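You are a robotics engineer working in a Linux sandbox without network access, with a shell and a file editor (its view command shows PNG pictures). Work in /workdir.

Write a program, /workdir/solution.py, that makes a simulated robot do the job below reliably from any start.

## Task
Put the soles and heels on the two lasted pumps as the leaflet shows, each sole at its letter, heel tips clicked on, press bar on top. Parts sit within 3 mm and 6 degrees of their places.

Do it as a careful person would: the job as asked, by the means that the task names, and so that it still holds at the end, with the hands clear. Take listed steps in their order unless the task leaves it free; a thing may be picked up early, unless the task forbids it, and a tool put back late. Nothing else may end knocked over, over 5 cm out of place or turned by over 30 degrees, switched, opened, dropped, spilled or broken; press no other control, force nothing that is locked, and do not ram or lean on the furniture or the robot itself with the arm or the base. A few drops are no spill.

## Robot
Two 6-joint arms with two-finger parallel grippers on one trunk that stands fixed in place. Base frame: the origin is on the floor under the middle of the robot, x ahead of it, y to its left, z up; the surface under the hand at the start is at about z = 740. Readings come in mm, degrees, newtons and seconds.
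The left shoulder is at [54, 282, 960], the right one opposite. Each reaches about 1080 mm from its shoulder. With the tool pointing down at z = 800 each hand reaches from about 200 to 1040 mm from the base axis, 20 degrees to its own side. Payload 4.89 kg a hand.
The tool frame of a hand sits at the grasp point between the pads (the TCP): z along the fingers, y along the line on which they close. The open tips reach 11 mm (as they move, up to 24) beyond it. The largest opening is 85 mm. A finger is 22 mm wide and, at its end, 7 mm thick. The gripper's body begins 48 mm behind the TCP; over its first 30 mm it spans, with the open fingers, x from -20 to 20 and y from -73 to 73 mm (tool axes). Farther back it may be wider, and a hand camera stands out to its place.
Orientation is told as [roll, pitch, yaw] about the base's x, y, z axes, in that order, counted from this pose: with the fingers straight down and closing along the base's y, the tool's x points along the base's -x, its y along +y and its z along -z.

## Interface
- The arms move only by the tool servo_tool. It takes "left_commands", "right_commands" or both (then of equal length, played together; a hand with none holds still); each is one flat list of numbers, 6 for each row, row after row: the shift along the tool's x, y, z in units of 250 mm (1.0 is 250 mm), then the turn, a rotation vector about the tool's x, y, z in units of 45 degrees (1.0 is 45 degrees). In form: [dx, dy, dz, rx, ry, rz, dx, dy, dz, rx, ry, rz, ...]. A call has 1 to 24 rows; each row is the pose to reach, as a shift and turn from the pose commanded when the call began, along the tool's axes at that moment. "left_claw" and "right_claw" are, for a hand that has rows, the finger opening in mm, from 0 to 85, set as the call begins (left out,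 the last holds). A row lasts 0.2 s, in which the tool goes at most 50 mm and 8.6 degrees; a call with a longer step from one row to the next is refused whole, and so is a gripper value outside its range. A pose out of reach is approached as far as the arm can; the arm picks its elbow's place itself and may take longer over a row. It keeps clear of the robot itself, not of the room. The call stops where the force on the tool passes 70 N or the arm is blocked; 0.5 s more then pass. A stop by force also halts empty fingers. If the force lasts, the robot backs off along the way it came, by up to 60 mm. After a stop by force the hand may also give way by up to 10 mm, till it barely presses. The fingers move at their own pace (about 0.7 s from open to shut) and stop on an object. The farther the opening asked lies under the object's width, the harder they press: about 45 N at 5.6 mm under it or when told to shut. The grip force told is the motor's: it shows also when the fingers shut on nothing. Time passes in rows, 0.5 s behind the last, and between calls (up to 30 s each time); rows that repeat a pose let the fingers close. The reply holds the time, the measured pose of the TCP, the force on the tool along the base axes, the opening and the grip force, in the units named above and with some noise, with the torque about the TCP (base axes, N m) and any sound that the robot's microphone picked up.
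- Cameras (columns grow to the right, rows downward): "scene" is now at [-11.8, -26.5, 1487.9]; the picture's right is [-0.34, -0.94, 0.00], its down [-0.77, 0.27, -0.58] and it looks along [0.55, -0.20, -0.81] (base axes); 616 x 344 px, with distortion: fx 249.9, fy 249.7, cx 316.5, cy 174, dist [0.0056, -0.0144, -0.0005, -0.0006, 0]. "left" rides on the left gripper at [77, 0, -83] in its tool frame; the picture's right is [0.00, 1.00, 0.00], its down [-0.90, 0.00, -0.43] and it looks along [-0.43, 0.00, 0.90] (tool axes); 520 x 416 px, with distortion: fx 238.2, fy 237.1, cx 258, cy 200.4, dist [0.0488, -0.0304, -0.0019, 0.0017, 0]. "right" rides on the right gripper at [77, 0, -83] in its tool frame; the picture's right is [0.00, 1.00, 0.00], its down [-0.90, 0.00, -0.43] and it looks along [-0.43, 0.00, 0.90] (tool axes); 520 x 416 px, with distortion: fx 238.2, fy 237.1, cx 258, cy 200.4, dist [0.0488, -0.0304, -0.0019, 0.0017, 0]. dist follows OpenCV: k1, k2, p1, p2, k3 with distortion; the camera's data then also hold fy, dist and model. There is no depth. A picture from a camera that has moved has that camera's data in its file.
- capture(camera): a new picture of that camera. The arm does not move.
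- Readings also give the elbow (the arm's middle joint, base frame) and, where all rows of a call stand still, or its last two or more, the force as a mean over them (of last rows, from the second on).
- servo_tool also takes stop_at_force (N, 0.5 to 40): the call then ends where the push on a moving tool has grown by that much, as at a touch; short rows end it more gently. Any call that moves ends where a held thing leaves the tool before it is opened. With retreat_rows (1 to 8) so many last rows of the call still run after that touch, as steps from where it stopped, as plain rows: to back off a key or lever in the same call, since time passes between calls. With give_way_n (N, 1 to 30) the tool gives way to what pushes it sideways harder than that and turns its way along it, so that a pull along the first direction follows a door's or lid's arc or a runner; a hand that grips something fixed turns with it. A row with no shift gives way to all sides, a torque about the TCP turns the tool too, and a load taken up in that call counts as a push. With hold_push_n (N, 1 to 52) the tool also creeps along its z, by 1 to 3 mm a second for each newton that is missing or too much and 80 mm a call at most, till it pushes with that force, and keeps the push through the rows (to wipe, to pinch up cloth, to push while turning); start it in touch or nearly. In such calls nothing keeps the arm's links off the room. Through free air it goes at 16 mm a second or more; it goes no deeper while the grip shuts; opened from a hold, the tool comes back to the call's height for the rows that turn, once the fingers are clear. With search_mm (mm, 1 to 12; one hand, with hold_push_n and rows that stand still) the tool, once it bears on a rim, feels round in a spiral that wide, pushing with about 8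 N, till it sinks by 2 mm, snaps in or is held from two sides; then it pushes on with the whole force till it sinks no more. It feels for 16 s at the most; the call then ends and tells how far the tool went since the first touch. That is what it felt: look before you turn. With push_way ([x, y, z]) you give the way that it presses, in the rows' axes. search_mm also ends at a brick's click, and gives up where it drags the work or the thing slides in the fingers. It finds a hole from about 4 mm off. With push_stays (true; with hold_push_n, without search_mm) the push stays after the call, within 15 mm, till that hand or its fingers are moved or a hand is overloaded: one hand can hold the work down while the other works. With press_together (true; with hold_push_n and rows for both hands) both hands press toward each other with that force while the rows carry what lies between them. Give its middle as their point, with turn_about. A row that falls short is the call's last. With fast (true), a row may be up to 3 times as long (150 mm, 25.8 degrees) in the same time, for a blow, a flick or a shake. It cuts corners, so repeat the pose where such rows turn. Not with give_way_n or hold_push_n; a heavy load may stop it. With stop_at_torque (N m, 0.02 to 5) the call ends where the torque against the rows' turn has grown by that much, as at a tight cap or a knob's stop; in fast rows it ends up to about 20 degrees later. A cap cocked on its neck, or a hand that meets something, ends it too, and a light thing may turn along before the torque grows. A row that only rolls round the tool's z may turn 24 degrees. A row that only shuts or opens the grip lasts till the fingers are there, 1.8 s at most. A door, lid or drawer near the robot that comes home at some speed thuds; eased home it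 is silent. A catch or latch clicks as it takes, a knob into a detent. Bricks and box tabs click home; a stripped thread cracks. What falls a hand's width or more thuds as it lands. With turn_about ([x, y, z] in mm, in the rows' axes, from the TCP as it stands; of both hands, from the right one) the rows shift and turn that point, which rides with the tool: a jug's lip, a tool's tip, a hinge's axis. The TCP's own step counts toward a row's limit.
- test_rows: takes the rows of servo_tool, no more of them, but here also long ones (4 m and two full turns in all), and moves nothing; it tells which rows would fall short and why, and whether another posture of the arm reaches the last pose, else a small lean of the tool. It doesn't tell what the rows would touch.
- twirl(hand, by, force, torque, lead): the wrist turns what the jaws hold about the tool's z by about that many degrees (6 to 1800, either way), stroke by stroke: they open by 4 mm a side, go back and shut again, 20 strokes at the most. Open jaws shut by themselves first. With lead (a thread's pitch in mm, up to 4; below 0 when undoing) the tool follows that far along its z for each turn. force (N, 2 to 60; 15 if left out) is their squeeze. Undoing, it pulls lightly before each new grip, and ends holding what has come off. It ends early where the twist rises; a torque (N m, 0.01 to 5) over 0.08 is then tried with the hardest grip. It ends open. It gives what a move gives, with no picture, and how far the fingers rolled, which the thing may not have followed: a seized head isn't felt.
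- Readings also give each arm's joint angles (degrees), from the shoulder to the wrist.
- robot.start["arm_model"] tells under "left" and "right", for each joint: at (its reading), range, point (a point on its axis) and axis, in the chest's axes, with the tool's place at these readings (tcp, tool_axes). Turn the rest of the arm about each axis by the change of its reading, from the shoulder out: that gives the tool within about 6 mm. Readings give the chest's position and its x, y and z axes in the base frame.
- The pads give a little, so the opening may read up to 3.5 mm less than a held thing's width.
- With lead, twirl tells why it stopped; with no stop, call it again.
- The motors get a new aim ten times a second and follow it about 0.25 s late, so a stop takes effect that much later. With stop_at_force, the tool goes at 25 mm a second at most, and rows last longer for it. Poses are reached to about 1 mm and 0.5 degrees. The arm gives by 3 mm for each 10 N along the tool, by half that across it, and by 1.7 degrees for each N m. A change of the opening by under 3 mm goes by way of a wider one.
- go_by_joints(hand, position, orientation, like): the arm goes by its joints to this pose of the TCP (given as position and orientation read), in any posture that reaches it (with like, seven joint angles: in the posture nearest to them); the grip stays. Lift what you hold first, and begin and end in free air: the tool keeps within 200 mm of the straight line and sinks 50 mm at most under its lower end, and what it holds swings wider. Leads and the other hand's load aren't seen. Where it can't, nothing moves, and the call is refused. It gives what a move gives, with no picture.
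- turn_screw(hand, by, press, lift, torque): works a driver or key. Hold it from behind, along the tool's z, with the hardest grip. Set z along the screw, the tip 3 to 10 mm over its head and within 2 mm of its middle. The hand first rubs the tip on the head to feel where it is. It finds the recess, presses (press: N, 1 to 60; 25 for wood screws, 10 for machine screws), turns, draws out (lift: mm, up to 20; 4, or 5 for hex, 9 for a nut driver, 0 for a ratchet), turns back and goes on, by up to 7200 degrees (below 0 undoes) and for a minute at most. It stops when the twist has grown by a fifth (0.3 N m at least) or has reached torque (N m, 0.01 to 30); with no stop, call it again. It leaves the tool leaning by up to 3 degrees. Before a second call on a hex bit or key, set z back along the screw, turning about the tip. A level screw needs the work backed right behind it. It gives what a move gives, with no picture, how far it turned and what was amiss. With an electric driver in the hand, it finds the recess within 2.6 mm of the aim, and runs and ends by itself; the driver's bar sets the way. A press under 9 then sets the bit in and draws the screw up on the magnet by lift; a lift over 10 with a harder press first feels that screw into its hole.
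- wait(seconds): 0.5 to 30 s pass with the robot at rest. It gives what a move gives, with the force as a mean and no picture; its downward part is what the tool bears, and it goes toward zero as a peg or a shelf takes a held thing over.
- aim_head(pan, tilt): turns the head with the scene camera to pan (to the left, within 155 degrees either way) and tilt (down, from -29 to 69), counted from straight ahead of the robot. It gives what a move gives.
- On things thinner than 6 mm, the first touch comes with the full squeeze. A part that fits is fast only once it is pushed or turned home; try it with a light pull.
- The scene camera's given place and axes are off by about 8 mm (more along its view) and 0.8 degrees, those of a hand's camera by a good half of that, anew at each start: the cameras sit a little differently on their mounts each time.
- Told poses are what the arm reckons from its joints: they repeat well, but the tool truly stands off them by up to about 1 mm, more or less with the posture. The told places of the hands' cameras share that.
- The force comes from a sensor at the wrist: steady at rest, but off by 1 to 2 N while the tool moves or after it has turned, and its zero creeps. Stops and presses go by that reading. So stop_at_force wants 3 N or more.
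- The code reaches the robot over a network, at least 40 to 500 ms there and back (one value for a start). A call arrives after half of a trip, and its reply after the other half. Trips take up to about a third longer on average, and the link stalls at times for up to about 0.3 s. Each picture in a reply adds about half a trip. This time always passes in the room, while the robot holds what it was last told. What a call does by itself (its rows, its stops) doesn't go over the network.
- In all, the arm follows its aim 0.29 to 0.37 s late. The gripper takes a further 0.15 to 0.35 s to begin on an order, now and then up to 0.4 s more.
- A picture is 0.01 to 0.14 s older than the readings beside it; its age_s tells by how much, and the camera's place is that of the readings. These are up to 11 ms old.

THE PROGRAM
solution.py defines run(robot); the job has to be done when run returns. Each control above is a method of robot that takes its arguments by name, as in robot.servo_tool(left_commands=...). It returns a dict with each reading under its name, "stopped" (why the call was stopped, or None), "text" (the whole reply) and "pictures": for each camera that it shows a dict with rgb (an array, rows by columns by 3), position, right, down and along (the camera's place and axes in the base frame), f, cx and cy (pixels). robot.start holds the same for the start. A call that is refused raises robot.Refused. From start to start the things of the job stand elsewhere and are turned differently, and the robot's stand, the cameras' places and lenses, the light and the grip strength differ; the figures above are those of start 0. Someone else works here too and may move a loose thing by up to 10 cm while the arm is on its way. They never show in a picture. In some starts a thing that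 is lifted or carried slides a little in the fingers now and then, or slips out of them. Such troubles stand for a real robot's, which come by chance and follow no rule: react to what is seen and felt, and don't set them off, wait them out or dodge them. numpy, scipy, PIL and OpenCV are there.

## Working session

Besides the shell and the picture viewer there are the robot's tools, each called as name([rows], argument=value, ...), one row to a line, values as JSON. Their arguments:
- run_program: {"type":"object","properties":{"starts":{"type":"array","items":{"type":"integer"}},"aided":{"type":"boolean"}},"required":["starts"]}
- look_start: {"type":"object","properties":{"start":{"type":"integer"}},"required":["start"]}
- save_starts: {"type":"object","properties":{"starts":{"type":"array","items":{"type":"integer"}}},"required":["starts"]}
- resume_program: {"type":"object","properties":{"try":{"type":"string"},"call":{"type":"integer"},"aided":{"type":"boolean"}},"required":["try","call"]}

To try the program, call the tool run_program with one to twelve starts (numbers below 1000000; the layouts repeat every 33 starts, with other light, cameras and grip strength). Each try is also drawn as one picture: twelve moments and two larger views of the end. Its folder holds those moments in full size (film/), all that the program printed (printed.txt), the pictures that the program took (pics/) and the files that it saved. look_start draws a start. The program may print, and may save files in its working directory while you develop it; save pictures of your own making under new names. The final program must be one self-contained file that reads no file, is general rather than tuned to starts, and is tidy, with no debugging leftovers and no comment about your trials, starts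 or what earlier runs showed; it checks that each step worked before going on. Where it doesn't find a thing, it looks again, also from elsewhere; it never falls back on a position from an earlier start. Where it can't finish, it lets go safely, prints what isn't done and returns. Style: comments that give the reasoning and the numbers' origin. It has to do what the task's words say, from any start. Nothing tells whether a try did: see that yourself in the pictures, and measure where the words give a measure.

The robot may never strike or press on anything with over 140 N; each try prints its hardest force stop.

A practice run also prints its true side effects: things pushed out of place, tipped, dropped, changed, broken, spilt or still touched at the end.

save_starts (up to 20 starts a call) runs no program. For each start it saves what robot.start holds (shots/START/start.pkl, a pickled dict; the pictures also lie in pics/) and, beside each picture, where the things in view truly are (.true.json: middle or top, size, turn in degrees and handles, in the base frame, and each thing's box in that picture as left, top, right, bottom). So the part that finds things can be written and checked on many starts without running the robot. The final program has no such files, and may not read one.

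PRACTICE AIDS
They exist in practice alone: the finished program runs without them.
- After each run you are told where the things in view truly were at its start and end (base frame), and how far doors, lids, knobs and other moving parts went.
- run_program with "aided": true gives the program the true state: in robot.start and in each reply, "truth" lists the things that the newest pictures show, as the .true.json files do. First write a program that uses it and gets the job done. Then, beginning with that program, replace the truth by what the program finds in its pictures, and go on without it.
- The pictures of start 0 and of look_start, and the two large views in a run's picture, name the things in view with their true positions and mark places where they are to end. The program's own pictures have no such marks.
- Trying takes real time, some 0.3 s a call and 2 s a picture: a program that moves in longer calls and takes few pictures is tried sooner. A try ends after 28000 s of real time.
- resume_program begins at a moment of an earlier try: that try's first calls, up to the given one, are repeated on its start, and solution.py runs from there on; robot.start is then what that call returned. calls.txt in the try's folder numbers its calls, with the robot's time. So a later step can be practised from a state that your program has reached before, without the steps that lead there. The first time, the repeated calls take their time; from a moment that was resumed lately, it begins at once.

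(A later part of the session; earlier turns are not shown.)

```bash
cd /workdir; cat src/a_base.py src/b_shapes.py src/c_work.py
```

```text
"""Fit soles and heels to two lasted pumps, in the leaflet's order.

Every part is a known rigid shape. Its pose comes from fitting that shape's edges to pictures of
the hand cameras: where it lies, again in the fingers just before it goes on, and once more when it
is on. Units are mm, degrees and newtons; a pose is a 4 x 4 matrix.
"""
import collections
import contextlib
import copy
import functools
import itertools

import cv2
import numpy as np
from scipy import ndimage
from scipy.spatial.transform import Rotation

# ------------------------------------------------------------------------------------------------
# Poses
# ------------------------------------------------------------------------------------------------

UP = np.array([0.0, 0.0, 1.0])


def unit(v):
    v = np.asarray(v, float)
    return v / np.maximum(np.linalg.norm(v, axis=-1, keepdims=True), 1e-9)


def thinned(items, count):
    return items[np.linspace(0, len(items), min(count, len(items)), endpoint=False).astype(int)]


def shift(x, y=None, z=None):
    pose = np.eye(4)
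    pose[:3, 3] = x if y is None else (x, y, z)
    return pose


def turn(vector, about=(0.0, 0.0, 0.0)):
    """The turn by a rotation vector (degrees) about a point."""
    pose = np.eye(4)
    pose[:3, :3] = cv2.Rodrigues(np.radians(np.asarray(vector, float)))[0]
    pose[:3, 3] = about - pose[:3, :3] @ about
    return pose


def flat(position, heading):
    return shift(position) @ turn([0, 0, heading])


def inverse(pose):
    out = np.eye(4)
    out[:3, :3] = pose[:3, :3].T
    out[:3, 3] = -pose[:3, 3] @ pose[:3, :3]
    return out


def apply(pose, points):
    return np.asarray(points, float) @ pose[:3, :3].T + pose[:3, 3]


def apply_each(poses, points):
    return points @ np.ascontiguousarray(poses[:, :3, :3].swapaxes(1, 2)) + poses[:, None, :3, 3]


def rotation_vector(pose):
    return Rotation.from_matrix(pose[:3, :3]).as_rotvec(degrees=True)


def angle(a, b):
    return float(np.degrees(np.arccos(np.clip(unit(a) @ unit(b), -1, 1))))


def heading_of(pose):
    return float(np.degrees(np.arctan2(pose[1, 0], pose[0, 0])))


def swing(a, b):
    """The rotation vector of the shortest turn that takes direction a to direction b."""
    return unit(np.cross(a, b)) * angle(a, b)


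def gap(a, b, point=(0.0, 0.0, 0.0)):
    """How far two poses are apart: mm at a point that rides with them, and degrees."""
    return (float(np.linalg.norm(apply(a, point) - apply(b, point))),
            float(np.linalg.norm(rotation_vector(inverse(a) @ b))))


# ------------------------------------------------------------------------------------------------
# Solids. All dimensions of the work were measured in calibrated close-up pictures.
# ------------------------------------------------------------------------------------------------

def join_distances(a, b):
    """Signed distance to a solid, from the signed distances in two perpendicular directions."""
    return np.hypot(np.maximum(a, 0), np.maximum(b, 0)) + np.minimum(np.maximum(a, b), 0)


def circle(x, y, radius, corners=12):
    a = np.arange(corners) * 2 * np.pi / corners
    radius = radius / np.cos(np.pi / corners)  # the sides' middles, which get sampled, lie on it
    return np.c_[x + radius * np.cos(a), y + radius * np.sin(a)]


def rectangle(x0, x1, y0, y1):
    return np.array([[x0, y0], [x1, y0], [x1, y1], [x0, y1]], float)


def mirrored(half):
    """A counter-clockwise outline from its left half, given from back to front."""
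    half = np.array(half, float)
    return np.vstack([half * [1, -1], half[::-1]])


def level(height):
    return height if callable(height) else lambda x: np.full(np.shape(x), float(height))


class Slab:
    """An outline drawn out between two heights, which may vary along x.

    With `head`, the top has that smaller outline, so the sides lean in.
    """

    def __init__(self, outline, bottom, top, head=None):
        self.outline, self.bottom, self.top = outline, level(bottom), level(top)
        self.head = outline if head is None else head
        x = np.linspace(outline[:, 0].min(), outline[:, 0].max(), 30)
        self.low = np.r_[outline.min(0), self.bottom(x).min()]
        self.high = np.r_[outline.max(0), self.top(x).max()]
        self.corner = self.low[:2] - 12
        size = np.ceil((self.high[:2] + 12 - self.corner) * 2).astype(int)  # half-mm cells
        inside = np.zeros(size[::-1], np.uint8)
        cv2.fillPoly(inside, [np.int32((outline - self.corner) * 32)], 1, shift=4)
        self.field = (cv2.distanceTransform(1 - inside, cv2.DIST_L2, 5)
                      - cv2.distanceTransform(inside, cv2.DIST_L2, 5) + inside) / 2

    def across(self, p):
        """Signed distance from the outline, as seen from above."""
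        cell = (p[..., :2] - self.corner) * 2
        kept = np.clip(cell, 0, np.array(self.field.shape[::-1]) - 1)
        i = (kept + 0.5).astype(int)
        near = self.field[i[..., 1], i[..., 0]]
        beyond = np.maximum(np.maximum(self.low[:2] - p[..., :2], p[..., :2] - self.high[:2]), 0)
        far = np.hypot(beyond[..., 0], beyond[..., 1])
        return np.where(far > 0, np.maximum(near, far), near)

    def distance(self, p):
        x = np.clip(p[..., 0], self.low[0], self.high[0])
        return join_distances(self.across(p), np.maximum(self.bottom(x) - p[..., 2], p[..., 2] - self.top(x)))

    def edges(self, spacing=2.5, hollow=False):
        """Samples of the upper and the lower rim.

        Each has: point, tangent, normal of the flat face, normal of the side, and the way to the
        other rim. A hollow slab is a hole or a pocket: its sides and its floor face inward.
        """
        count = len(self.outline)
        lengths = np.linalg.norm(np.roll(self.outline, -1, 0) - self.outline, axis=1)
        steps = np.where(lengths < 0.5, 0, np.maximum(1, np.round(lengths / spacing))).astype(int)
        i = np.repeat(np.arange(count), steps)
        share = np.concatenate([(np.arange(n) + 0.5) / max(n, 1) for n in steps])[:, None]

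        def rim(outline, height):
            way = outline[(i + 1) % count] - outline[i]
            p = outline[i] + share * way
            slope = np.clip(height(p[:, 0] + 0.5) - height(p[:, 0] - 0.5), -0.6, 0.6)
            return (np.c_[p, height(p[:, 0])], unit(np.c_[way, slope * way[:, 0]]),
                    unit(np.c_[-slope, 0 * slope, 1 + 0 * slope]))

        upper, along, face = rim(self.head, self.top)
        lower, along_below, floor = rim(self.outline, self.bottom)
        sign = -1 if hollow else 1
        side = sign * unit(np.cross(along, upper - lower))
        return (np.stack([upper, along, face, side, lower - upper], 1),
                np.stack([lower, along_below, -sign * floor, side, upper - lower], 1))

    def face_points(self, spacing, margin):
        x, y = np.meshgrid(*(np.arange(self.low[k] + margin + 0.5, self.high[k], spacing) for k in (0, 1)))
        p = np.c_[x.ravel(), y.ravel(), self.top(x.ravel())]
        return p[self.across(p) <= -margin]


# ------------------------------------------------------------------------------------------------
# The work. A shoe's frame lies on its heel seat midway between the two pins, x toward the toe.
# ------------------------------------------------------------------------------------------------

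BENCH = 740.0
SEAT = 95.0                # heel seat over the bench
SHOE_Y = 56.0              # each shoe's pins, from the jig's middle; +y is the one lettered L
PINS, PIN_TOP = (-12.0, 12.0), 41.0
POCKET = np.array([163.2, 6.3])   # middle of the cork's and the pad's pocket on the left shoe
POST_Y, POST_TOP = 116.0, 70.0
RISE = 36.0                # forepart over the heel seat
RECESS = 3.0               # depth of the shank's groove and the cork's pocket
STEEL, LEATHER = 2.0, 3.0  # thickness of shank and outsole
FORESOLE = 2.0             # the outsole's raised forepart, with the pad's pocket in it


def arch(x):
    """Height of the shoe's bottom along its length; shank and outsole follow it."""
    t = np.clip((np.asarray(x) - 26.3) / 109.2, 0, 1)
    return RISE * t * t * (3 - 2 * t)


def heel_outline(back, front, half):
    a = np.linspace(0, np.pi / 2, 13)
    round_end = np.c_[back + 1.03 * half * (1 - np.cos(a) ** 0.87), half * np.sin(a) ** 0.87]
    return mirrored(np.vstack([round_end, [front, half]]))


def pad_outline(play=0.0):
    return mirrored([[-23 - play, 14 + 0.5 * play], [-15 - 0.3 * play, 20.4 + play],
                     [4 + 0.3 * play, 17.4 + play], [23 + play, 8 + 0.65 * play]])


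def shank_outline():
    a = np.linspace(0, np.pi / 2, 5)
    return mirrored(np.vstack([np.c_[-15.2 - 5.6 * np.cos(a), 7 * np.sin(a)],
                               np.c_[116.2 + 5.3 * np.cos(a), 7 * np.sin(a)][::-1]]))


SOLE_X = np.array([-27.5, -24, -19, -13, -5, 5, 16, 28, 42, 56, 68, 80, 90, 100, 112, 124, 134, 144,
                   156, 168, 180, 200, 218.8])
SOLE_INNER = np.array([9.4, 15.9, 20.6, 23.5, 25.8, 27.1, 26.4, 24.3, 22.4, 21.8, 19.9, 18.4, 18.3, 21.2,
                       25.7, 27.9, 29.7, 29.9, 28.1, 25.5, 20.5, 11.3, 2.8])
SOLE_OUTER = np.array([9.4, 15.9, 20.6, 23.5, 25.8, 27.1, 26.4, 24.3, 22.4, 21.6, 22.5, 23.9, 26.1, 30.8,
                       37.0, 40.6, 42.9, 43.0, 40.4, 36.3, 29.2, 15.2, 1.5])


def sole_outline(side):
    left, right = (SOLE_OUTER, SOLE_INNER)[::side]
    return np.vstack([[[-29.4, 0]], np.c_[SOLE_X, -right], np.c_[SOLE_X, left][::-1]])


def hole_rims(top, places=PINS, radius=2.83):
    return [Slab(circle(x, 0, radius), 0 if top else -4, top).edges(hollow=True)[0] for x in places]


class Kind:
    """A kind of thing: its solids, the edges that show in pictures, and its colour.

    `marks` are edges within the outline, such as holes, which tell one end from the other.
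    `rests` are the rolls and pitches (toe down) at which the search for it begins; the first is
    how it lies on the bare bench. Where it looks different once it has fallen over, it has further `guises`.
    """

    def __init__(self, name, colour, slabs, marks=(), rests=((0, 0),), spacing=2.5):
        self.name, self.colour, self.slabs = name, colour, slabs
        self.rests = [turn([0, pitch, 0]) @ turn([roll, 0, 0]) for roll, pitch in rests]
        self.guises = [self]
        body = self.body = slabs[0]
        self.rim, under = body.edges(spacing)
        self.marks = np.vstack([self.rim[:0], *marks])
        self.edges = np.vstack([self.rim, under, self.marks])
        self.centre = (body.low + body.high) / 2
        self.radius = float(np.max(body.high - body.low)) / 2
        self.face = body.face_points(max(np.sqrt(cv2.contourArea(np.float32(body.outline)) / 70), 4), 2.5)
        self.skin = np.vstack([self.rim[::2, 0], under[::2, 0]])


def on_edge(shank, side):
    """A shank on edge mirrors the bench in its faces; all that shows is its upper edge, a bright line."""
    guise = copy.copy(shank)
    guise.colour, guise.rests, guise.marks = "line", [turn([90 * side, 0, 0])], shank.marks[:0]
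    upper = shank.edges[side * shank.edges[:, 0, 1] > 5]
    guise.face = (upper[:, 0] + upper[:, 4] / 2)[:len(upper) // 2]
    upper[:, 0] += 0.5 * upper[:, 2]  # blur widens so thin a line
    upper[:, 4] *= 10
    guise.rim = guise.edges = upper
    return guise


def rolled(kind, roll):
    """The guise of a part that has fallen on its side or on its back."""
    guise = copy.copy(kind)
    guise.rests = [turn([roll, 0, 0]) @ rest for rest in kind.rests[:3]]
    if roll == 180:
        count = len(kind.rim)
        guise.rim, guise.marks = kind.edges[count:2 * count], np.vstack(hole_rims(0)) * [1, -1, -1]
        guise.edges = np.vstack([kind.edges[:2 * count], guise.marks])
        guise.face = np.c_[kind.face[:, :2], kind.body.bottom(kind.face[:, 0])]
    return guise


def outsole(name, side):
    body = Slab(sole_outline(side), arch, lambda x: arch(x) + LEATHER + FORESOLE * (x > 134))
    pocket = Slab(pad_outline(1.6) + POCKET * [1, side], RISE + LEATHER, RISE + LEATHER + FORESOLE)
    return Kind(name, "leather", [body], hole_rims(LEATHER) + [pocket.edges(4, hollow=True)[0]],
                ((0, 12.5), (0, 7), (0, 0), (30, 8), (-30, 8)), 4)


def heel_part(name, colour, foot, head, height, pierced=True):
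    return Kind(name, colour, [Slab(heel_outline(*foot), 0, height, heel_outline(*head))],
                hole_rims(height) if pierced else ())


def parts_board(side):
    """The board with its rests for the outsole and the shank, and the pedestals of the thin parts."""
    rests = [(-116, -76, -97, -65, 14), (44, 68, -105, -57, 49), (-144, -104, -2, 8, 14), (-9, -4, -11, 17, 50),
             (38, 62, -7, 13, 14), (116, 140, -7, 13, 14), (-56, -28, 69, 93, 14), (114, 140, 69, 93, 14)]
    slabs = [Slab(rectangle(x0, x1, *sorted((side * y0, side * y1))), 0, top) for x0, x1, y0, y1, top in rests]
    return Kind("parts board", "board", [Slab(rectangle(-162, 162, -122, 122), 0, 6)] + slabs,
                [slab.edges(5)[0] for slab in slabs[:4]], spacing=10)


SHANK = Kind("steel shank", "steel", [Slab(shank_outline(), arch, lambda x: arch(x) + STEEL)],
             hole_rims(STEEL), ((0, 20.5), (0, 13), (0, 0)))
CORK = Kind("cork filler", "cork", [Slab(pad_outline(), 0, 3)])
PAD = Kind("grip pad", "black", [Slab(pad_outline(), 0, 5)])
SOLES = {1: outsole("left outsole", 1), -1: outsole("right outsole", -1)}
BLOCK = heel_part("heel block", "maroon", (-28.1, 27.1, 25.5), (-25.6, 24.7, 23.0), 16)
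TRIM = heel_part("heel trim", "brass", (-25.2, 24.5, 22.7), (-25.2, 24.5, 22.7), 4)
LIFT = heel_part("heel lift", "pine", (-24.9, 24.4, 22.5), (-23.7, 23.1, 21.3), 12)
TIP = heel_part("heel tip", "black", (-23.6, 23.1, 21.1), (-23.2, 22.7, 20.7), 8, pierced=False)
KNOB = Slab(circle(0, 0, 11.5, 20), 10, 35)
BAR = Kind("press bar", "yellow", [Slab(rectangle(-130, 130, -12, 12), 0, 10), KNOB],
           hole_rims(10, (-POST_Y, POST_Y), 4.6) + [KNOB.edges(3)[0]], spacing=4)
BOARDS = {side: parts_board(side) for side in (1, -1)}
PLATE = Kind("jig plate", "blue", [Slab(rectangle(-62.2, 211.3, -128, 128), -SEAT, 8 - SEAT)]
             + [Slab(circle(x, y, 8), -SEAT, 14 - SEAT) for x in (-45, 195) for y in (-112, 112)], spacing=8)

SHANK.guises += [on_edge(SHANK, 1), on_edge(SHANK, -1)]
BAR.guises += [rolled(BAR, 90)]
for two_sided in (SHANK, *SOLES.values(), BLOCK, LIFT, TIP):  # cork, pad and trim are the same either way up
    two_sided.guises.append(rolled(two_sided, 180))

STOCK = {SHANK: 2, CORK: 2, SOLES[1]: 1, SOLES[-1]: 1, PAD: 2, BLOCK: 2, TRIM: 2, LIFT: 2, TIP: 2, BAR: 1}


class Step:
    """A part and its place in the jig's frame. `entry` is how high over it the part meets its guides."""

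    def __init__(self, kind, side, height):
        self.kind, self.side = kind, side
        self.pinned = kind not in (CORK, PAD)
        self.recess = {SHANK: RECESS, CORK: RECESS, PAD: FORESOLE}.get(kind, 0)
        x, y = POCKET if kind in (CORK, PAD, BAR) else (0, 0)
        self.places = [flat([x, side * (SHOE_Y + y), height], a) for a in ((90, -90) if kind is BAR else (0,))]
        self.entry = POST_TOP - height if kind is BAR else PIN_TOP - height if self.pinned else self.recess
        self.clear = self.entry + 30
        self.name = kind.name + {1: " on pump L", -1: " on pump R", 0: ""}[side]
        self.thing = self.goal = None  # once it has been put on


def leaflet():
    """The steps in the leaflet's order, with each part's height over the heel seat."""
    layers = [(SHANK, -RECESS), (CORK, RISE - RECESS), (None, 0), (PAD, RISE + LEATHER),
              (BLOCK, LEATHER), (TRIM, LEATHER + 16), (LIFT, LEATHER + 20), (TIP, LEATHER + 32)]
    return ([Step(kind or SOLES[side], side, height) for kind, height in layers for side in (1, -1)]
            + [Step(BAR, 0, RISE + LEATHER + 5)])


SURE = 0.65  # seen from near, a shape gets a merit of under 0.6 on the wrong thing, about 0.9 on the right one


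class Thing:
    def __init__(self, kind, pose, merit=1.0):
        self.kind, self.guise, self.pose, self.merit, self.fitted = kind.guises[0], kind, pose, merit, False
        self.centre = apply(pose, kind.centre)
        corners = apply(pose, [c for slab in kind.slabs for c in itertools.product(*zip(slab.low, slab.high))])
        self.low, self.high = corners.min(0), corners.max(0)

    def encloses(self, points, margin):
        return np.all((points > self.low - margin) & (points < self.high + margin), -1)

    def overlaps(self, other):
        """Whether the two can only be sightings of one and the same thing."""
        small, large = sorted((self, other), key=lambda thing: thing.kind.radius)
        if small.kind.radius < 0.6 * large.kind.radius and small.merit > SURE:  # it lies on the other
            return False
        return max(np.mean(a.distance(apply(b.pose, b.kind.face)) < (9 if a.kind is b.kind else 3))
                   for a, b in ((self, other), (other, self))) > 0.6

    def distance(self, points, reach=30):
        local = apply(inverse(self.pose), points)
        first, last = local.min(0) - reach, local.max(0) + reach
        return np.min([slab.distance(local) for slab in self.kind.slabs
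                       if slab is self.kind.body or np.all(slab.low < last) and np.all(slab.high > first)], 0)


class Jig:
    """The plate with the two pumps, and the corner of the room that it is bolted into.

    Its frame lies midway between the two shoes' frames.
    """
    centre = np.array([75.0, 0.0, 0.0])

    def __init__(self):
        def last(x):
            return np.interp(x, [-29, 0, 50, 80, 110, 140, 170, 200, 219], [-55, -66, -65, -50, -28, -10, 2, 18, 30])

        self.shoes, self.rods, hollows = [], [], []
        for side in (1, -1):
            y = side * SHOE_Y
            self.shoes.append(Slab(sole_outline(side) * [1, 1.015] + [0, y], last, arch))
            hollows += [Slab(pad_outline(1.6) + POCKET * [1, side] + [0, y], RISE - RECESS, RISE),
                        Slab(rectangle(-22.7, 134.8, y - 9, y + 9), lambda x: arch(x) - RECESS, arch)]
            self.rods += [(x, y, 2.5, PIN_TOP) for x in PINS] + [(POCKET[0], side * POST_Y, 4, POST_TOP)]
            self.rods += [(16, y, 14, -50), (156, side * 62, 10, 0)]  # the lasts' stands
        self.edges = np.vstack([rim for hollow in hollows for rim in hollow.edges(3.5, hollow=True)]
                               + [shoe.edges(8)[0] for shoe in self.shoes] + [PLATE.edges])
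        self.pale = np.vstack([hollow.face_points(11, 2) for hollow in hollows])
        bottoms = np.vstack([shoe.face_points(11, 2) for shoe in self.shoes])
        self.maroon = bottoms[np.all([hollow.across(bottoms) > 2 for hollow in hollows], 0)]
        self.corner = np.array([-130.0, -200.0, -100.0])
        section = np.moveaxis(np.mgrid[0:1, 0:200, 0:125], 0, -1)[0] * 2.0 + self.corner
        self.field = np.array([np.float32(self.exact_distance(section + [2 * i, 0, 0])) for i in range(210)])

    def exact_distance(self, p):
        return np.min([shoe.distance(p) for shoe in self.shoes]
                      + [join_distances(np.hypot(p[..., 0] - x, p[..., 1] - y) - radius, p[..., 2] - top)
                         for x, y, radius, top in self.rods], 0)

    def distance(self, p):
        """Distance from the shoes, pins and posts, out of a table of 2 mm cells."""
        cell = (p - self.corner) / 2
        kept = np.clip(cell, 0, np.array(self.field.shape) - 1)
        return (ndimage.map_coordinates(self.field, np.moveaxis(kept, -1, 0), order=1)
                + np.abs(cell - kept).max(-1) * 1.5)

    @staticmethod
    def room_distance(p):
        """Distance from the right wall, the back wall and the leaflet, which leans back on a ledge."""
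        x, y, z = p[..., 0], p[..., 1], p[..., 2]
        slope = 0.893 * (252 - x) + 0.451 * (z - 35)
        front = np.maximum(slope, join_distances(250 - x, 20 - z))
        leaflet = join_distances(front, np.abs(y) - 225)
        return np.minimum(np.minimum(y + 480.5, 412.5 - x), leaflet)
```

```bash
cd /workdir; cat src/d_vision.py src/h_look.py
```

```text
# ------------------------------------------------------------------------------------------------
# The gripper's shape, in the tool frame
# ------------------------------------------------------------------------------------------------

def finger_reach(opening):
    """How far the tips stand beyond the TCP: they swing on 57.5 mm links (checked by touch)."""
    return np.sqrt(57.5 ** 2 - (opening / 2 - 5.5) ** 2) - 32.8


def gripper_blocks(opening):
    """Pads, finger backs, links and palm: each a half width in x and a convex outline in (y, z)."""
    y, z = opening / 2, finger_reach(opening)
    elbow = np.array([63 + 0.11 * opening, -64 - 0.33 * opening])
    half = [(11, [(y, z), (y + 7.5, z), (y + 7.5, z - 38), (y, z - 38)]),
            (9, [(y + 7, z - 7), (y + 13.5, z - 7), (y + 14, z - 38), (y + 7, z - 38)]),
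            (15, [(y + 2, z - 37), (y + 32, z - 45), elbow, elbow - [22, 8]]),
            (19.5, [(y + 1, z - 39), (y + 14, z - 39), (20, -82), (6, -82)]),
            (19.5, [(0, -48), (16, -48), (43, -85), (0, -100)])]
    return [(x, np.array(outline, float) * [side, 1]) for x, outline in half for side in (1, -1)]


def block_points(half_width, outline, spacing):
    rim = np.vstack([np.linspace(a, b, int(np.ceil(np.linalg.norm(b - a) / spacing)), endpoint=False)
                     for a, b in zip(outline, np.roll(outline, -1, 0))])
    across = np.linspace(-half_width, half_width, int(np.ceil(2 * half_width / spacing)) + 1)
    return np.c_[np.repeat(across, len(rim)), np.tile(rim, (len(across), 1))]


@functools.lru_cache(64)
def finger_points(opening):
    return np.vstack([block_points(*block, 7.6) for block in gripper_blocks(opening)[:4]])


@functools.lru_cache(64)
def body_points(opening):
    """Links, palm, the camera, and the box on the gripper's back."""
    camera = block_points(19, rectangle(-21, 21, -113, -83), 21) + [82, 0, 0]
    box = block_points(13, rectangle(-17, 17, -123, -85), 26) + [-44, 0, 0]
    return np.vstack([block_points(*block, 15) for block in gripper_blocks(opening)[4:6]]
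                     + [block_points(*block, 20) for block in gripper_blocks(opening)[6:]] + [camera, box])


# ------------------------------------------------------------------------------------------------
# Pictures, and fitting a shape's edges to them
# ------------------------------------------------------------------------------------------------

# A hand camera's nominal right, down and along axes and place, in the tool frame.
MOUNT = shift(76.75, 0, -83) @ turn([0, -25.5, 0]) @ turn([0, 0, 90])
# The middle of what it sees beside the fingers, and the turns of the tool that aim this downward.
GAZE = unit([-0.25, 0, 1])
VIEWS = np.array([turn([slant * np.cos(bearing), slant * np.sin(bearing), 0]) @ turn([180, 0, 0])
                  @ turn([0, 0, roll]) @ turn(swing(GAZE, UP))
                  for slant in range(0, 51, 10) for bearing in np.radians(range(0, 360 if slant else 1, 30))
                  for roll in range(0, 360, 30)])
# Brightness and two colour differences. Shadows change mostly the first, so colour counts for more.
OPPONENT = np.float32([[0.3, 0.55, 0.15], [1, -1, 0], [0.45, 0.45, -0.9]])
# Colours as measured against the bench's green, which takes out light and colour cast:
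# log(red / green), log(blue / green), their scatter, and the range of log(brightness).
COLOURS = {"green": (0, 0, 0.05, 0.06, -2, 1), "steel": (0.19, 0.13, 0.06, 0.06, -0.45, 2),
           "black": (0.22, 0.12, 0.06, 0.07, -2, -0.6), "cork": (0.52, -0.35, 0.04, 0.05, -0.7, 0.4),
           "leather": (0.44, -0.25, 0.05, 0.05, -0.5, 2), "board": (0.4, -0.23, 0.08, 0.08, -0.9, 2),
           "maroon": (1.1, 0.37, 0.3, 0.15, -2.5, -0.3), "brass": (0.39, -0.62, 0.07, 0.17, -0.9, 2),
           "pine": (0.29, -0.08, 0.06, 0.07, -0.6, 2), "yellow": (0.42, -0.6, 0.08, 0.22, -0.7, 2)}
# Edge samples of a shape, where a picture shows them, and how much each of them tells.
Edges = collections.namedtuple("Edges", "points pixels normal outward trust clear")


def sample(image, pixels):
    return cv2.remap(image, np.float32(pixels), None, cv2.INTER_LINEAR)


class Picture:
    def __init__(self, data, hand=None):
        self.rgb, self.hand = data["rgb"], hand
        self.lens = (data["f"], data.get("fy", data["f"]), data["cx"], data["cy"], *data.get("dist", [0] * 5)[:4])
        self.told = shift(data["position"])
        left, _, right = np.linalg.svd(np.array([data["right"], data["down"], data["along"]], float).T)
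        self.told[:3, :3] = left @ right
        self.free = np.ones(self.rgb.shape[:2], np.uint8)
        if hand:
            # The camera's axes are told more finely than the tool's, but its place has an offset
            # of its own, so that is taken from the tool's reading.
            self.tool = self.told @ inverse(MOUNT)
            self.tool[:3, 3] = hand.pose[:3, 3]
            self.told = shift(-hand.offset) @ self.tool @ MOUNT
            self.opening = hand.opening
            self.mask_gripper()
            some = self.rgb[::4, ::4].reshape(-1, 3) + 2.0
            bench = (some[:, 1] > np.maximum(1.06 * some[:, 0], 1.02 * some[:, 2])) & (np.abs(some[:, 1] - 145) < 95)
            if bench.mean() > 0.05:
                hand.greens.append(np.median(some[bench], 0))
        self.opponent = self.rgb.astype(np.float32) @ OPPONENT.T

    @property
    def pose(self):
        return shift(self.hand.offset) @ self.told @ self.hand.mount_error if self.hand else self.told

    def project(self, points, pose=None):
        pose = self.pose if pose is None else pose
        c = (points - pose[:3, 3]) @ pose[:3, :3]
        depth = np.maximum(c[..., 2], 1.0)
        x, y = c[..., 0] / depth, c[..., 1] / depth
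        fx, fy, cx, cy, k1, k2, p1, p2 = self.lens
        r2 = x * x + y * y
        fade = np.minimum(1, 2.2 / (r2 + 1e-9))  # the lens model folds back beyond the corners
        radial = 1 + r2 * fade * (k1 + k2 * r2 * fade)
        return np.stack([cx + fx * (x * radial + fade * (2 * p1 * x * y + p2 * (r2 + 2 * x * x))),
                         cy + fy * (y * radial + fade * (2 * p2 * x * y + p1 * (r2 + 2 * y * y)))], -1)

    def blot(self, mask, points, margin=2):
        """Clear the picture of the points' convex hull, as far as it is before the camera, from a mask."""
        depth = (points - self.pose[:3, 3]) @ self.pose[:3, 2] - 10
        front, back = depth > 0, depth <= 0
        if not front.any():
            return
        share = (depth[front, None] / (depth[front, None] - depth[back]))[..., None]
        cuts = points[front, None] * (1 - share) + points[back] * share
        hull = cv2.convexHull(np.int32(self.project(np.vstack([points[front], *cuts])) + 0.5))
        cv2.fillConvexPoly(mask, hull, 0)
        cv2.polylines(mask, [hull], True, 0, 2 * margin + 1)

    def mask_gripper(self):
        self.free[:] = 0
        self.free[5:-5, 5:-5] = 1
        tool = shift(self.hand.offset) @ self.told @ inverse(MOUNT)
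        for block in gripper_blocks(self.opening):
            self.blot(self.free, apply(tool, block_points(*block, 40)), 4)

    def past_shoes(self, jig, jig_pose):
        """The mask of where the bench can be seen past the gripper, the shoes and the leaflet."""
        mask = self.free.copy()
        for shoe in jig.shoes:
            x = shoe.outline[:, 0]
            for low, high in ((-30, 42), (42, 90), (90, 220)):
                part = shoe.outline[(x >= low) & (x <= high)]
                under = np.maximum(shoe.bottom(part[:, 0]), shoe.top(part[:, 0]) - 45)
                self.blot(mask, apply(jig_pose, np.vstack([np.c_[part, shoe.top(part[:, 0])], np.c_[part, under]])))
        self.blot(mask, apply(jig_pose, [(x, y, z) for x, z in ((250, 22), (250, 40), (410, 22), (410, 325))
                                         for y in (-222, 222)]))
        return mask

    def likeness(self, colour):
        """How much each pixel is of that colour, from 0 to 1."""
        if colour == "line":
            blue = np.log(cv2.GaussianBlur(np.float32(self.rgb[..., 2]), (0, 0), 0.8) + 10)
            ridge = cv2.morphologyEx(blue, cv2.MORPH_TOPHAT, cv2.getStructuringElement(cv2.MORPH_ELLIPSE, (7, 7)))
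            return cv2.dilate(ridge ** 3 / (ridge ** 3 + 0.1 ** 3), np.ones((3, 3)))
        redness, blueness, red_scatter, blue_scatter, darkest, lightest = COLOURS[colour]
        bench = np.float32(np.median(self.hand.greens, 0))
        red, green, blue = np.moveaxis(np.log((cv2.GaussianBlur(self.rgb, (0, 0), 0.6) + np.float32(2)) / bench), 2, 0)
        # In glare red and green run into their limit; blue is the last to do so.
        limit = np.log(252 / bench)
        due_green = np.minimum(blue - blueness, limit[1])
        due_red = np.minimum(blue - blueness + redness, limit[0])
        off = (((red - green - due_red + due_green) / red_scatter) ** 2 + ((green - due_green) / blue_scatter) ** 2
               + ((green - np.clip(green, darkest, lightest)) / 0.1) ** 2)
        return 1 / (1 + (off / 3) ** 2)

    def shows(self, pixels, mask=None):
        mask = self.free if mask is None else mask
        i = np.clip(pixels + 0.5, 0, np.array(mask.shape[::-1]) - 1).astype(int)
        return mask[i[..., 1], i[..., 0]] > 0

    def find_edges(self, edges, pose, reach, mask=None):
        """Look up to `reach` pixels to each side of the edge samples that ought to show."""
        camera = self.pose
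        points = apply(pose, edges[:, 0])
        pixels = self.project(points, camera)
        along, outward, wall = (self.project(apply(pose, edges[:, 0] + edges[:, k]), camera) - pixels
                                for k in (1, 3, 4))
        along = unit(along)
        normal = along[:, ::-1] * [-1, 1]
        outward, wall = np.sign(np.sum(outward * normal, 1)), np.abs(np.sum(wall * normal, 1))
        eye = unit(camera[:3, 3] - points) @ pose[:3, :3]
        face, side = np.sum(eye * edges[:, 2], 1), np.sum(eye * edges[:, 3], 1)
        inner = np.sum(edges[:, 2] * edges[:, 4], 1) > 0
        seen = np.where(inner, (face > 0.2) & (side > 0), (face > 0.2) | (side > 0.1)) & self.shows(pixels, mask)
        # A side wall under 3.5 pixels high blurs into one edge, somewhere between its two rims.
        # The crease atop a higher one is faint, and must not be mistaken for the outline below it.
        merged = (side > 0) & (wall < 3.5)
        crease = (face > 0) & (side > 0) & ~merged
        seen &= ~crease | (wall > 1.6 * reach)
        trust = np.where(merged, 0.5 / (1 + wall ** 2), np.where(crease, 0.6, 1.0))
        points, pixels, along, normal, outward, trust = (
            a[seen] for a in (edges[:, 0], pixels, along, normal, outward * ~crease, trust))
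        if not len(points):
            return Edges(points, pixels, normal, outward, trust, trust)
        steps = np.arange(-reach - 3, reach + 3.1, 0.5)
        line = pixels[:, None] + steps[:, None] * normal[:, None]
        profile = sum(cv2.remap(self.opponent, np.float32(line + k * along[:, None]), None, cv2.INTER_CUBIC,
                                borderMode=cv2.BORDER_REPLICATE) for k in (-0.8, 0.8))
        slope = np.linalg.norm(ndimage.gaussian_filter1d(profile, 1.4, axis=1, order=1), axis=2)[:, 5:-5]
        before, here, after = slope[:, :-2], slope[:, 1:-1], slope[:, 2:]
        steps = steps[6:-6]
        merit = ((here > before) & (here >= after) & self.shows(line[:, 6:-6], mask)) * here / (here + 12)
        merit = merit * np.exp(-1.1 * (steps / reach) ** 2)
        best = np.arange(len(points)), merit.argmax(1)
        before, here, after = before[best], here[best], after[best]
        offset = steps[best[1]] + np.clip(0.25 * (before - after) / np.minimum(before - 2 * here + after, -1e-6), -1, 1)
        clear = (merit[best] > 0) * here ** 2 / (here ** 2 + 3.5 ** 2)  # grain is about 1.5 levels a pixel
        return Edges(points, pixels + offset[:, None] * normal, normal, outward, trust, clear)

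    def misfit(self, found, pose, camera=None):
        """By how many pixels the edge samples, in this pose, miss the edges found."""
        return np.sum((self.project(apply(pose, found.points), camera) - found.pixels) * found.normal, 1)


def nudged(pose, step, centre):
    """The pose shifted along and turned about its own axes, the turn about a point of its own."""
    return pose @ shift(step[:3]) @ turn(step[3:6], centre)


def solve(errors, guess, spread, weight, scale):
    """One robust Gauss-Newton step; the unknowns are expected within `spread` of zero."""
    error = errors(guess)
    slopes = np.array([(errors(guess + 1e-3 * e) - error) / 1e-3 for e in np.eye(len(guess))]).T
    step = np.zeros(len(guess))
    for round_ in range(5):
        width = scale * (2 if round_ == 0 else 1)
        w = weight / (1 + ((error + slopes @ step) / width) ** 2) ** 2
        step = -np.linalg.solve(slopes.T @ (slopes * w[:, None]) + np.diag(spread ** -2.0),
                                slopes.T @ (w * error) + guess * spread ** -2.0)
    return guess + step, error + slopes @ step


def fit(kind, pose, pictures, reaches=(4, 2.5, 1.5, 1.5), spread=(10,) * 6, masks=None, pivot=None, start=(0,) * 6):
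    """Refine a pose. Also gives the share of the edges in view that lie on an edge of the pictures.

    Blur makes light things look larger and dark ones smaller. So that this isn't taken for their
    distance, the outline may grow or shrink: that is the seventh unknown, in pixels.
    """
    step, share, pivot = np.r_[start, 0.0], 0.0, kind.centre if pivot is None else pivot
    cameras = [picture.pose for picture in pictures]
    for reach in reaches:
        now = nudged(pose, step, pivot)
        found = [picture.find_edges(kind.edges, now, reach, mask)
                 for picture, mask in zip(pictures, masks or [None] * len(pictures))]
        joined = Edges(*map(np.concatenate, zip(*found)))

        def errors(x):
            moved = nudged(pose, x, pivot)
            return x[6] * joined.outward + np.concatenate(
                [picture.misfit(edges, moved, camera) for picture, edges, camera in zip(pictures, found, cameras)])

        if joined.trust.sum() < 10:
            return pose, 0.0
        step, error = solve(errors, step, np.r_[spread, 0.7], joined.trust * joined.clear, reach / 2.5)
        share = float(np.sum(joined.trust * joined.clear * (np.abs(error) < 0.8)) / joined.trust.sum())
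    return nudged(pose, step, pivot), share


def support(edges, pose, pictures, masks=None):
    """The share of the edges in view that lie on an edge of the pictures."""
    on_edge = in_view = 0.0
    for picture, mask in zip(pictures, masks or [None] * len(pictures)):
        found = picture.find_edges(edges, pose, 1.5, mask)
        on_edge += np.sum(found.trust * found.clear * (np.abs(picture.misfit(found, pose)) < 0.8))
        in_view += found.trust.sum()
    return on_edge / max(in_view, 1)


def spot_jig(picture, jig, guess, reach, step):
    """Search for the maroon shoes with their pale grooves and pockets. Gives the pose and its score."""
    red, green, blue = np.moveaxis(picture.rgb + np.float32(3), 2, 0)
    maroon = cv2.GaussianBlur(np.float32((red > 1.55 * green) & (blue > 0.9 * green) & (red > 30)), (0, 0), 1)
    layers = np.dstack([maroon, 1 - maroon, np.ones_like(maroon)]) * picture.free[..., None]
    for headings in ((-8, -4, 0, 4, 8), (-2, -1, 0, 1, 2)):
        moves = np.mgrid[-reach:reach + 0.1:step, -reach:reach + 0.1:step, 0:1].reshape(3, -1).T
        trials = []
        for heading in headings:
            pose = guess @ turn([0, 0, heading], jig.centre)
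            on, off = (sample(layers, picture.project(apply(pose, p) + moves[:, None])).mean(1)
                       for p in (jig.maroon, jig.pale))
            merit = on[:, 0] / np.maximum(on[:, 2], 0.8) * off[:, 1] / np.maximum(off[:, 2], 0.8)
            trials.append((shift(moves[merit.argmax()]) @ pose, merit.max()))
        guess, score = max(trials, key=lambda trial: trial[1])
        reach, step = step, step / 4
    return guess, score


def calibrate(hand, pictures, jig, guess):
    """Find how the hand's camera sits on its mount, from views of the jig with the wrist turned.

    Gives the jig's pose as this arm reckons it, and the edges' support.
    """
    spotted = [(picture, *spot_jig(picture, jig, guess, 48, 4)) for picture in pictures]
    views = [(picture, pose) for picture, pose, score in spotted if score > 0.6]
    if len(views) < 2:
        return guess, 0.0
    # Mount: twice the stated scatter. Jig: anywhere near, but flat on the bench.
    spread = np.array([6, 6, 6, 1, 1, 1, 20, 20, 0.7, 0.1, 0.1, 3], float)
    guess, step = views[0][1], np.zeros(12)
    for reach in (6, 5, 4, 2.5, 1.5, 1.5):
        found = []
        for picture, pose in views:
            high = jig.edges[:, 0, 2] > -50
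            found += [(picture, picture.find_edges(jig.edges[high], pose, reach)),
                      (picture, picture.find_edges(jig.edges[~high], pose, reach, picture.past_shoes(jig, pose)))]

        def errors(x):
            mount, moved = shift(x[:3]) @ turn(x[3:6]), nudged(guess, x[6:], jig.centre)
            return np.concatenate([picture.misfit(edges, moved, picture.told @ mount) for picture, edges in found])

        trust, clear = np.hstack([(edges.trust, edges.clear) for _, edges in found])
        for scale in (20, 6, 2) if reach == 6 else (reach / 2.5,):
            step, error = solve(errors, step, spread, trust * clear, scale)
        hand.mount_error = shift(step[:3]) @ turn(step[3:6])
        views = [(picture, nudged(guess, step[6:], jig.centre)) for picture in pictures]
    return views[0][1], float(np.sum(trust * clear * (np.abs(error) < 0.8)) / trust.sum())


# ------------------------------------------------------------------------------------------------
# Looking for the jig and the parts
# ------------------------------------------------------------------------------------------------

class Lookout(Workplace):
    def find_jig(self):
        """Find the jig roughly with the head's camera, then exactly, and the cameras' mounts with it."""
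        picture = self.robot.start["pictures"]["scene"]
        for pan in (-20, 0, -40, 25, None):
            pose, score = spot_jig(Picture(picture), self.jig, shift(600, 0, BENCH + SEAT), 560, 8)
            if score > 0.45:
                self.jig_pose = pose
                break
            if pan is None:
                raise Setback("the jig is not to be seen")
            for hand in self.hands:  # an arm may be in the way
                hand.play(hand.sweep(hand.pose, shift(380, hand.side * 380, 1130) @ DOWN))
            self.robot.aim_head(pan=pan, tilt=50)
            picture = self.robot.capture(camera="scene")["pictures"]["scene"]
        for hand in self.hands:
            pictures, first = [], hand is self.right
            # The jig has to show in different parts of the picture and with the wrist turned,
            # or a shifted or turned camera can't be told from a shifted or turned jig.
            for x, y, roll in ((-110, 0, -100), (0, 130, 0), (0, -130, 0), (-110, 0, 80), (0, 0, 160), (0, 0, 0)):
                with contextlib.suppress(Setback):
                    pictures.append(self.view(hand, apply(self.jig_pose, self.jig.pale + [x, y, 0]), 200,
                                              roll=roll, slant=10, margin=40 if first else 15))
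            pose, share = calibrate(hand, pictures, self.jig, self.jig_pose)
            if share < 0.5:
                raise Setback("the %s camera doesn't show the jig" % hand.name)
            if first:
                self.jig_pose = pose
            hand.correct(apply(self.jig_pose, self.jig.centre) - apply(pose, self.jig.centre))

    def loose(self, kind):
        return [thing for thing in self.things if thing.kind is kind and not thing.fitted]

    def nearer_hand(self, points, distance):
        return min(self.hands, key=lambda hand: self.viewpoint(hand, points, distance, slant=0)[1]
                   + 0.02 * np.linalg.norm(points.mean(0) - hand.base) + 3 * hand.side)

    def take_stock(self, scans, least=0.35):
        """Enter the scans' best sightings, as many as there are parts and no two in one place."""
        found = [thing for kind in STOCK for thing in self.loose(kind) if thing.merit < SURE]
        self.things = [thing for thing in self.things if thing not in found]
        wanted = [kind for kind in STOCK if sum(thing.kind is kind for thing in self.things) < STOCK[kind]]
        for new in (thing for scan in scans for kind in wanted for thing in scan.candidates(kind)):
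            new.merit *= 0.7 ** sum(old.kind is new.kind and new.overlaps(old) for old in self.phantoms)
            if new.merit > least:
                found.append(new)
        for new in sorted(found, key=lambda thing: -thing.merit):
            if (sum(thing.kind is new.kind for thing in self.things) < STOCK[new.kind]
                    and not any(new.overlaps(thing) for thing in self.things if thing.kind in STOCK)):
                self.things.append(new)

    def survey(self):
        """Look over the whole bench, each time from somewhat different places."""
        patch = np.array([[x, y, -SEAT] for x in (-130, 0, 130) for y in (-200, 0, 200)])
        scatter = 50 if self.things else 0
        pictures = []
        for hand in self.hands[::-1]:
            for x, y in ((-170, 120), (40, 120), (250, 150), (250, 350), (40, 350), (-170, 350)):
                aim = np.r_[[x, hand.side * y] + self.random.uniform(-scatter, scatter, 2), 0]
                with contextlib.suppress(Setback):
                    pictures.append(self.view(hand, apply(self.jig_pose, patch + aim), 330 - scatter, slant=10))
        scan = Scan(self, pictures, self.jig_pose[:2, 3] - [390, 490], self.jig_pose[:2, 3] + [420, 640],
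                    [*STOCK, *BOARDS.values()])
        self.things = [thing for thing in self.things if thing.fitted] + [Thing(PLATE, self.jig_pose)]
        for side, board in BOARDS.items():
            # Only the faint rests tell a board's ends apart, but it always points the way the shoes do.
            self.things += [Thing(board, thing.pose @ turn([0, 0, 180 * (thing.pose[0, 0] < 0)]), thing.merit)
                            for thing in scan.candidates(board, 2)
                            if side * (thing.centre - self.jig_pose[:3, 3])[1] > 0][:1]
        self.take_stock([scan])
        self.things += scan.clutter(self.things)

    def views_of(self, points, distance, count=3):
        hand, pictures = self.nearer_hand(points, distance), []
        for _ in range(count):
            pictures.append(self.view(hand, points, distance, used=pictures))
        return pictures

    def look_around(self, point):
        """Look anew at all that lies near a point: as far as a thing may have been moved, and more."""
        pictures = self.views_of(np.c_[circle(*point[:2], 130, 8), np.full(8, BENCH)], 290)
        scans = []
        if PLATE.body.across(apply(inverse(self.jig_pose), point)) < 40:  # it may lie on the shoes
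            higher = self.views_of(apply(self.jig_pose, self.jig.maroon + 30 * UP), 270)
            middle = apply(self.jig_pose, self.jig.centre)
            scans = [Scan(self, higher, middle - 220, middle + 220, STOCK, BENCH + SEAT + height)
                     for height in (-24, -3, 18, 39)]
            pictures += higher
        self.things = [thing for thing in self.things if thing.kind not in STOCK or thing.fitted
                       or np.linalg.norm((thing.centre - point)[:2]) > 140]
        self.take_stock([Scan(self, pictures, point - 250, point + 250, STOCK)] + scans, 0.5)

    @staticmethod
    def on_shoes(thing):
        return thing.centre[2] > BENCH + 60  # the boards' highest rests are 50 mm

    def look_closely(self, hand, thing, views=2):
        """The part as close views show it, or None where it isn't there."""
        kind, pictures = thing.kind, []
        floor = thing.low[2] - 3 if self.on_shoes(thing) else BENCH
        while True:
            pictures.append(self.view(hand, apply(thing.pose, kind.rim[:, 0]), 150 + 0.6 * kind.radius, used=pictures))
            if len(pictures) < views:
                continue
            scan = Scan(self, pictures, thing.centre - kind.radius - 40, thing.centre + kind.radius + 40, [kind], floor)
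            expected = scan.verify(thing.guise, thing.pose, 1 if thing.fitted else 10)
            found = [new for new in scan.candidates(kind, 2) + [expected]
                     if not any(new.overlaps(old) for old in self.things if old.kind is kind and old is not thing)]
            favour = 0.1 if thing.fitted else 0.03  # a recess's outline rivals that of its part
            best = max(found, key=lambda new: new.merit + favour * (new is expected), default=None)
            if best and best.merit > (SURE if len(pictures) == views else 0.57):
                reversed_ = kind is BAR and best.pose[:3, 0] @ thing.pose[:3, 0] < 0  # its ends are alike
                return Thing(kind, best.pose @ turn([0, 0, 180]), best.merit) if reversed_ else best
            if len(pictures) > views:
                return None
```

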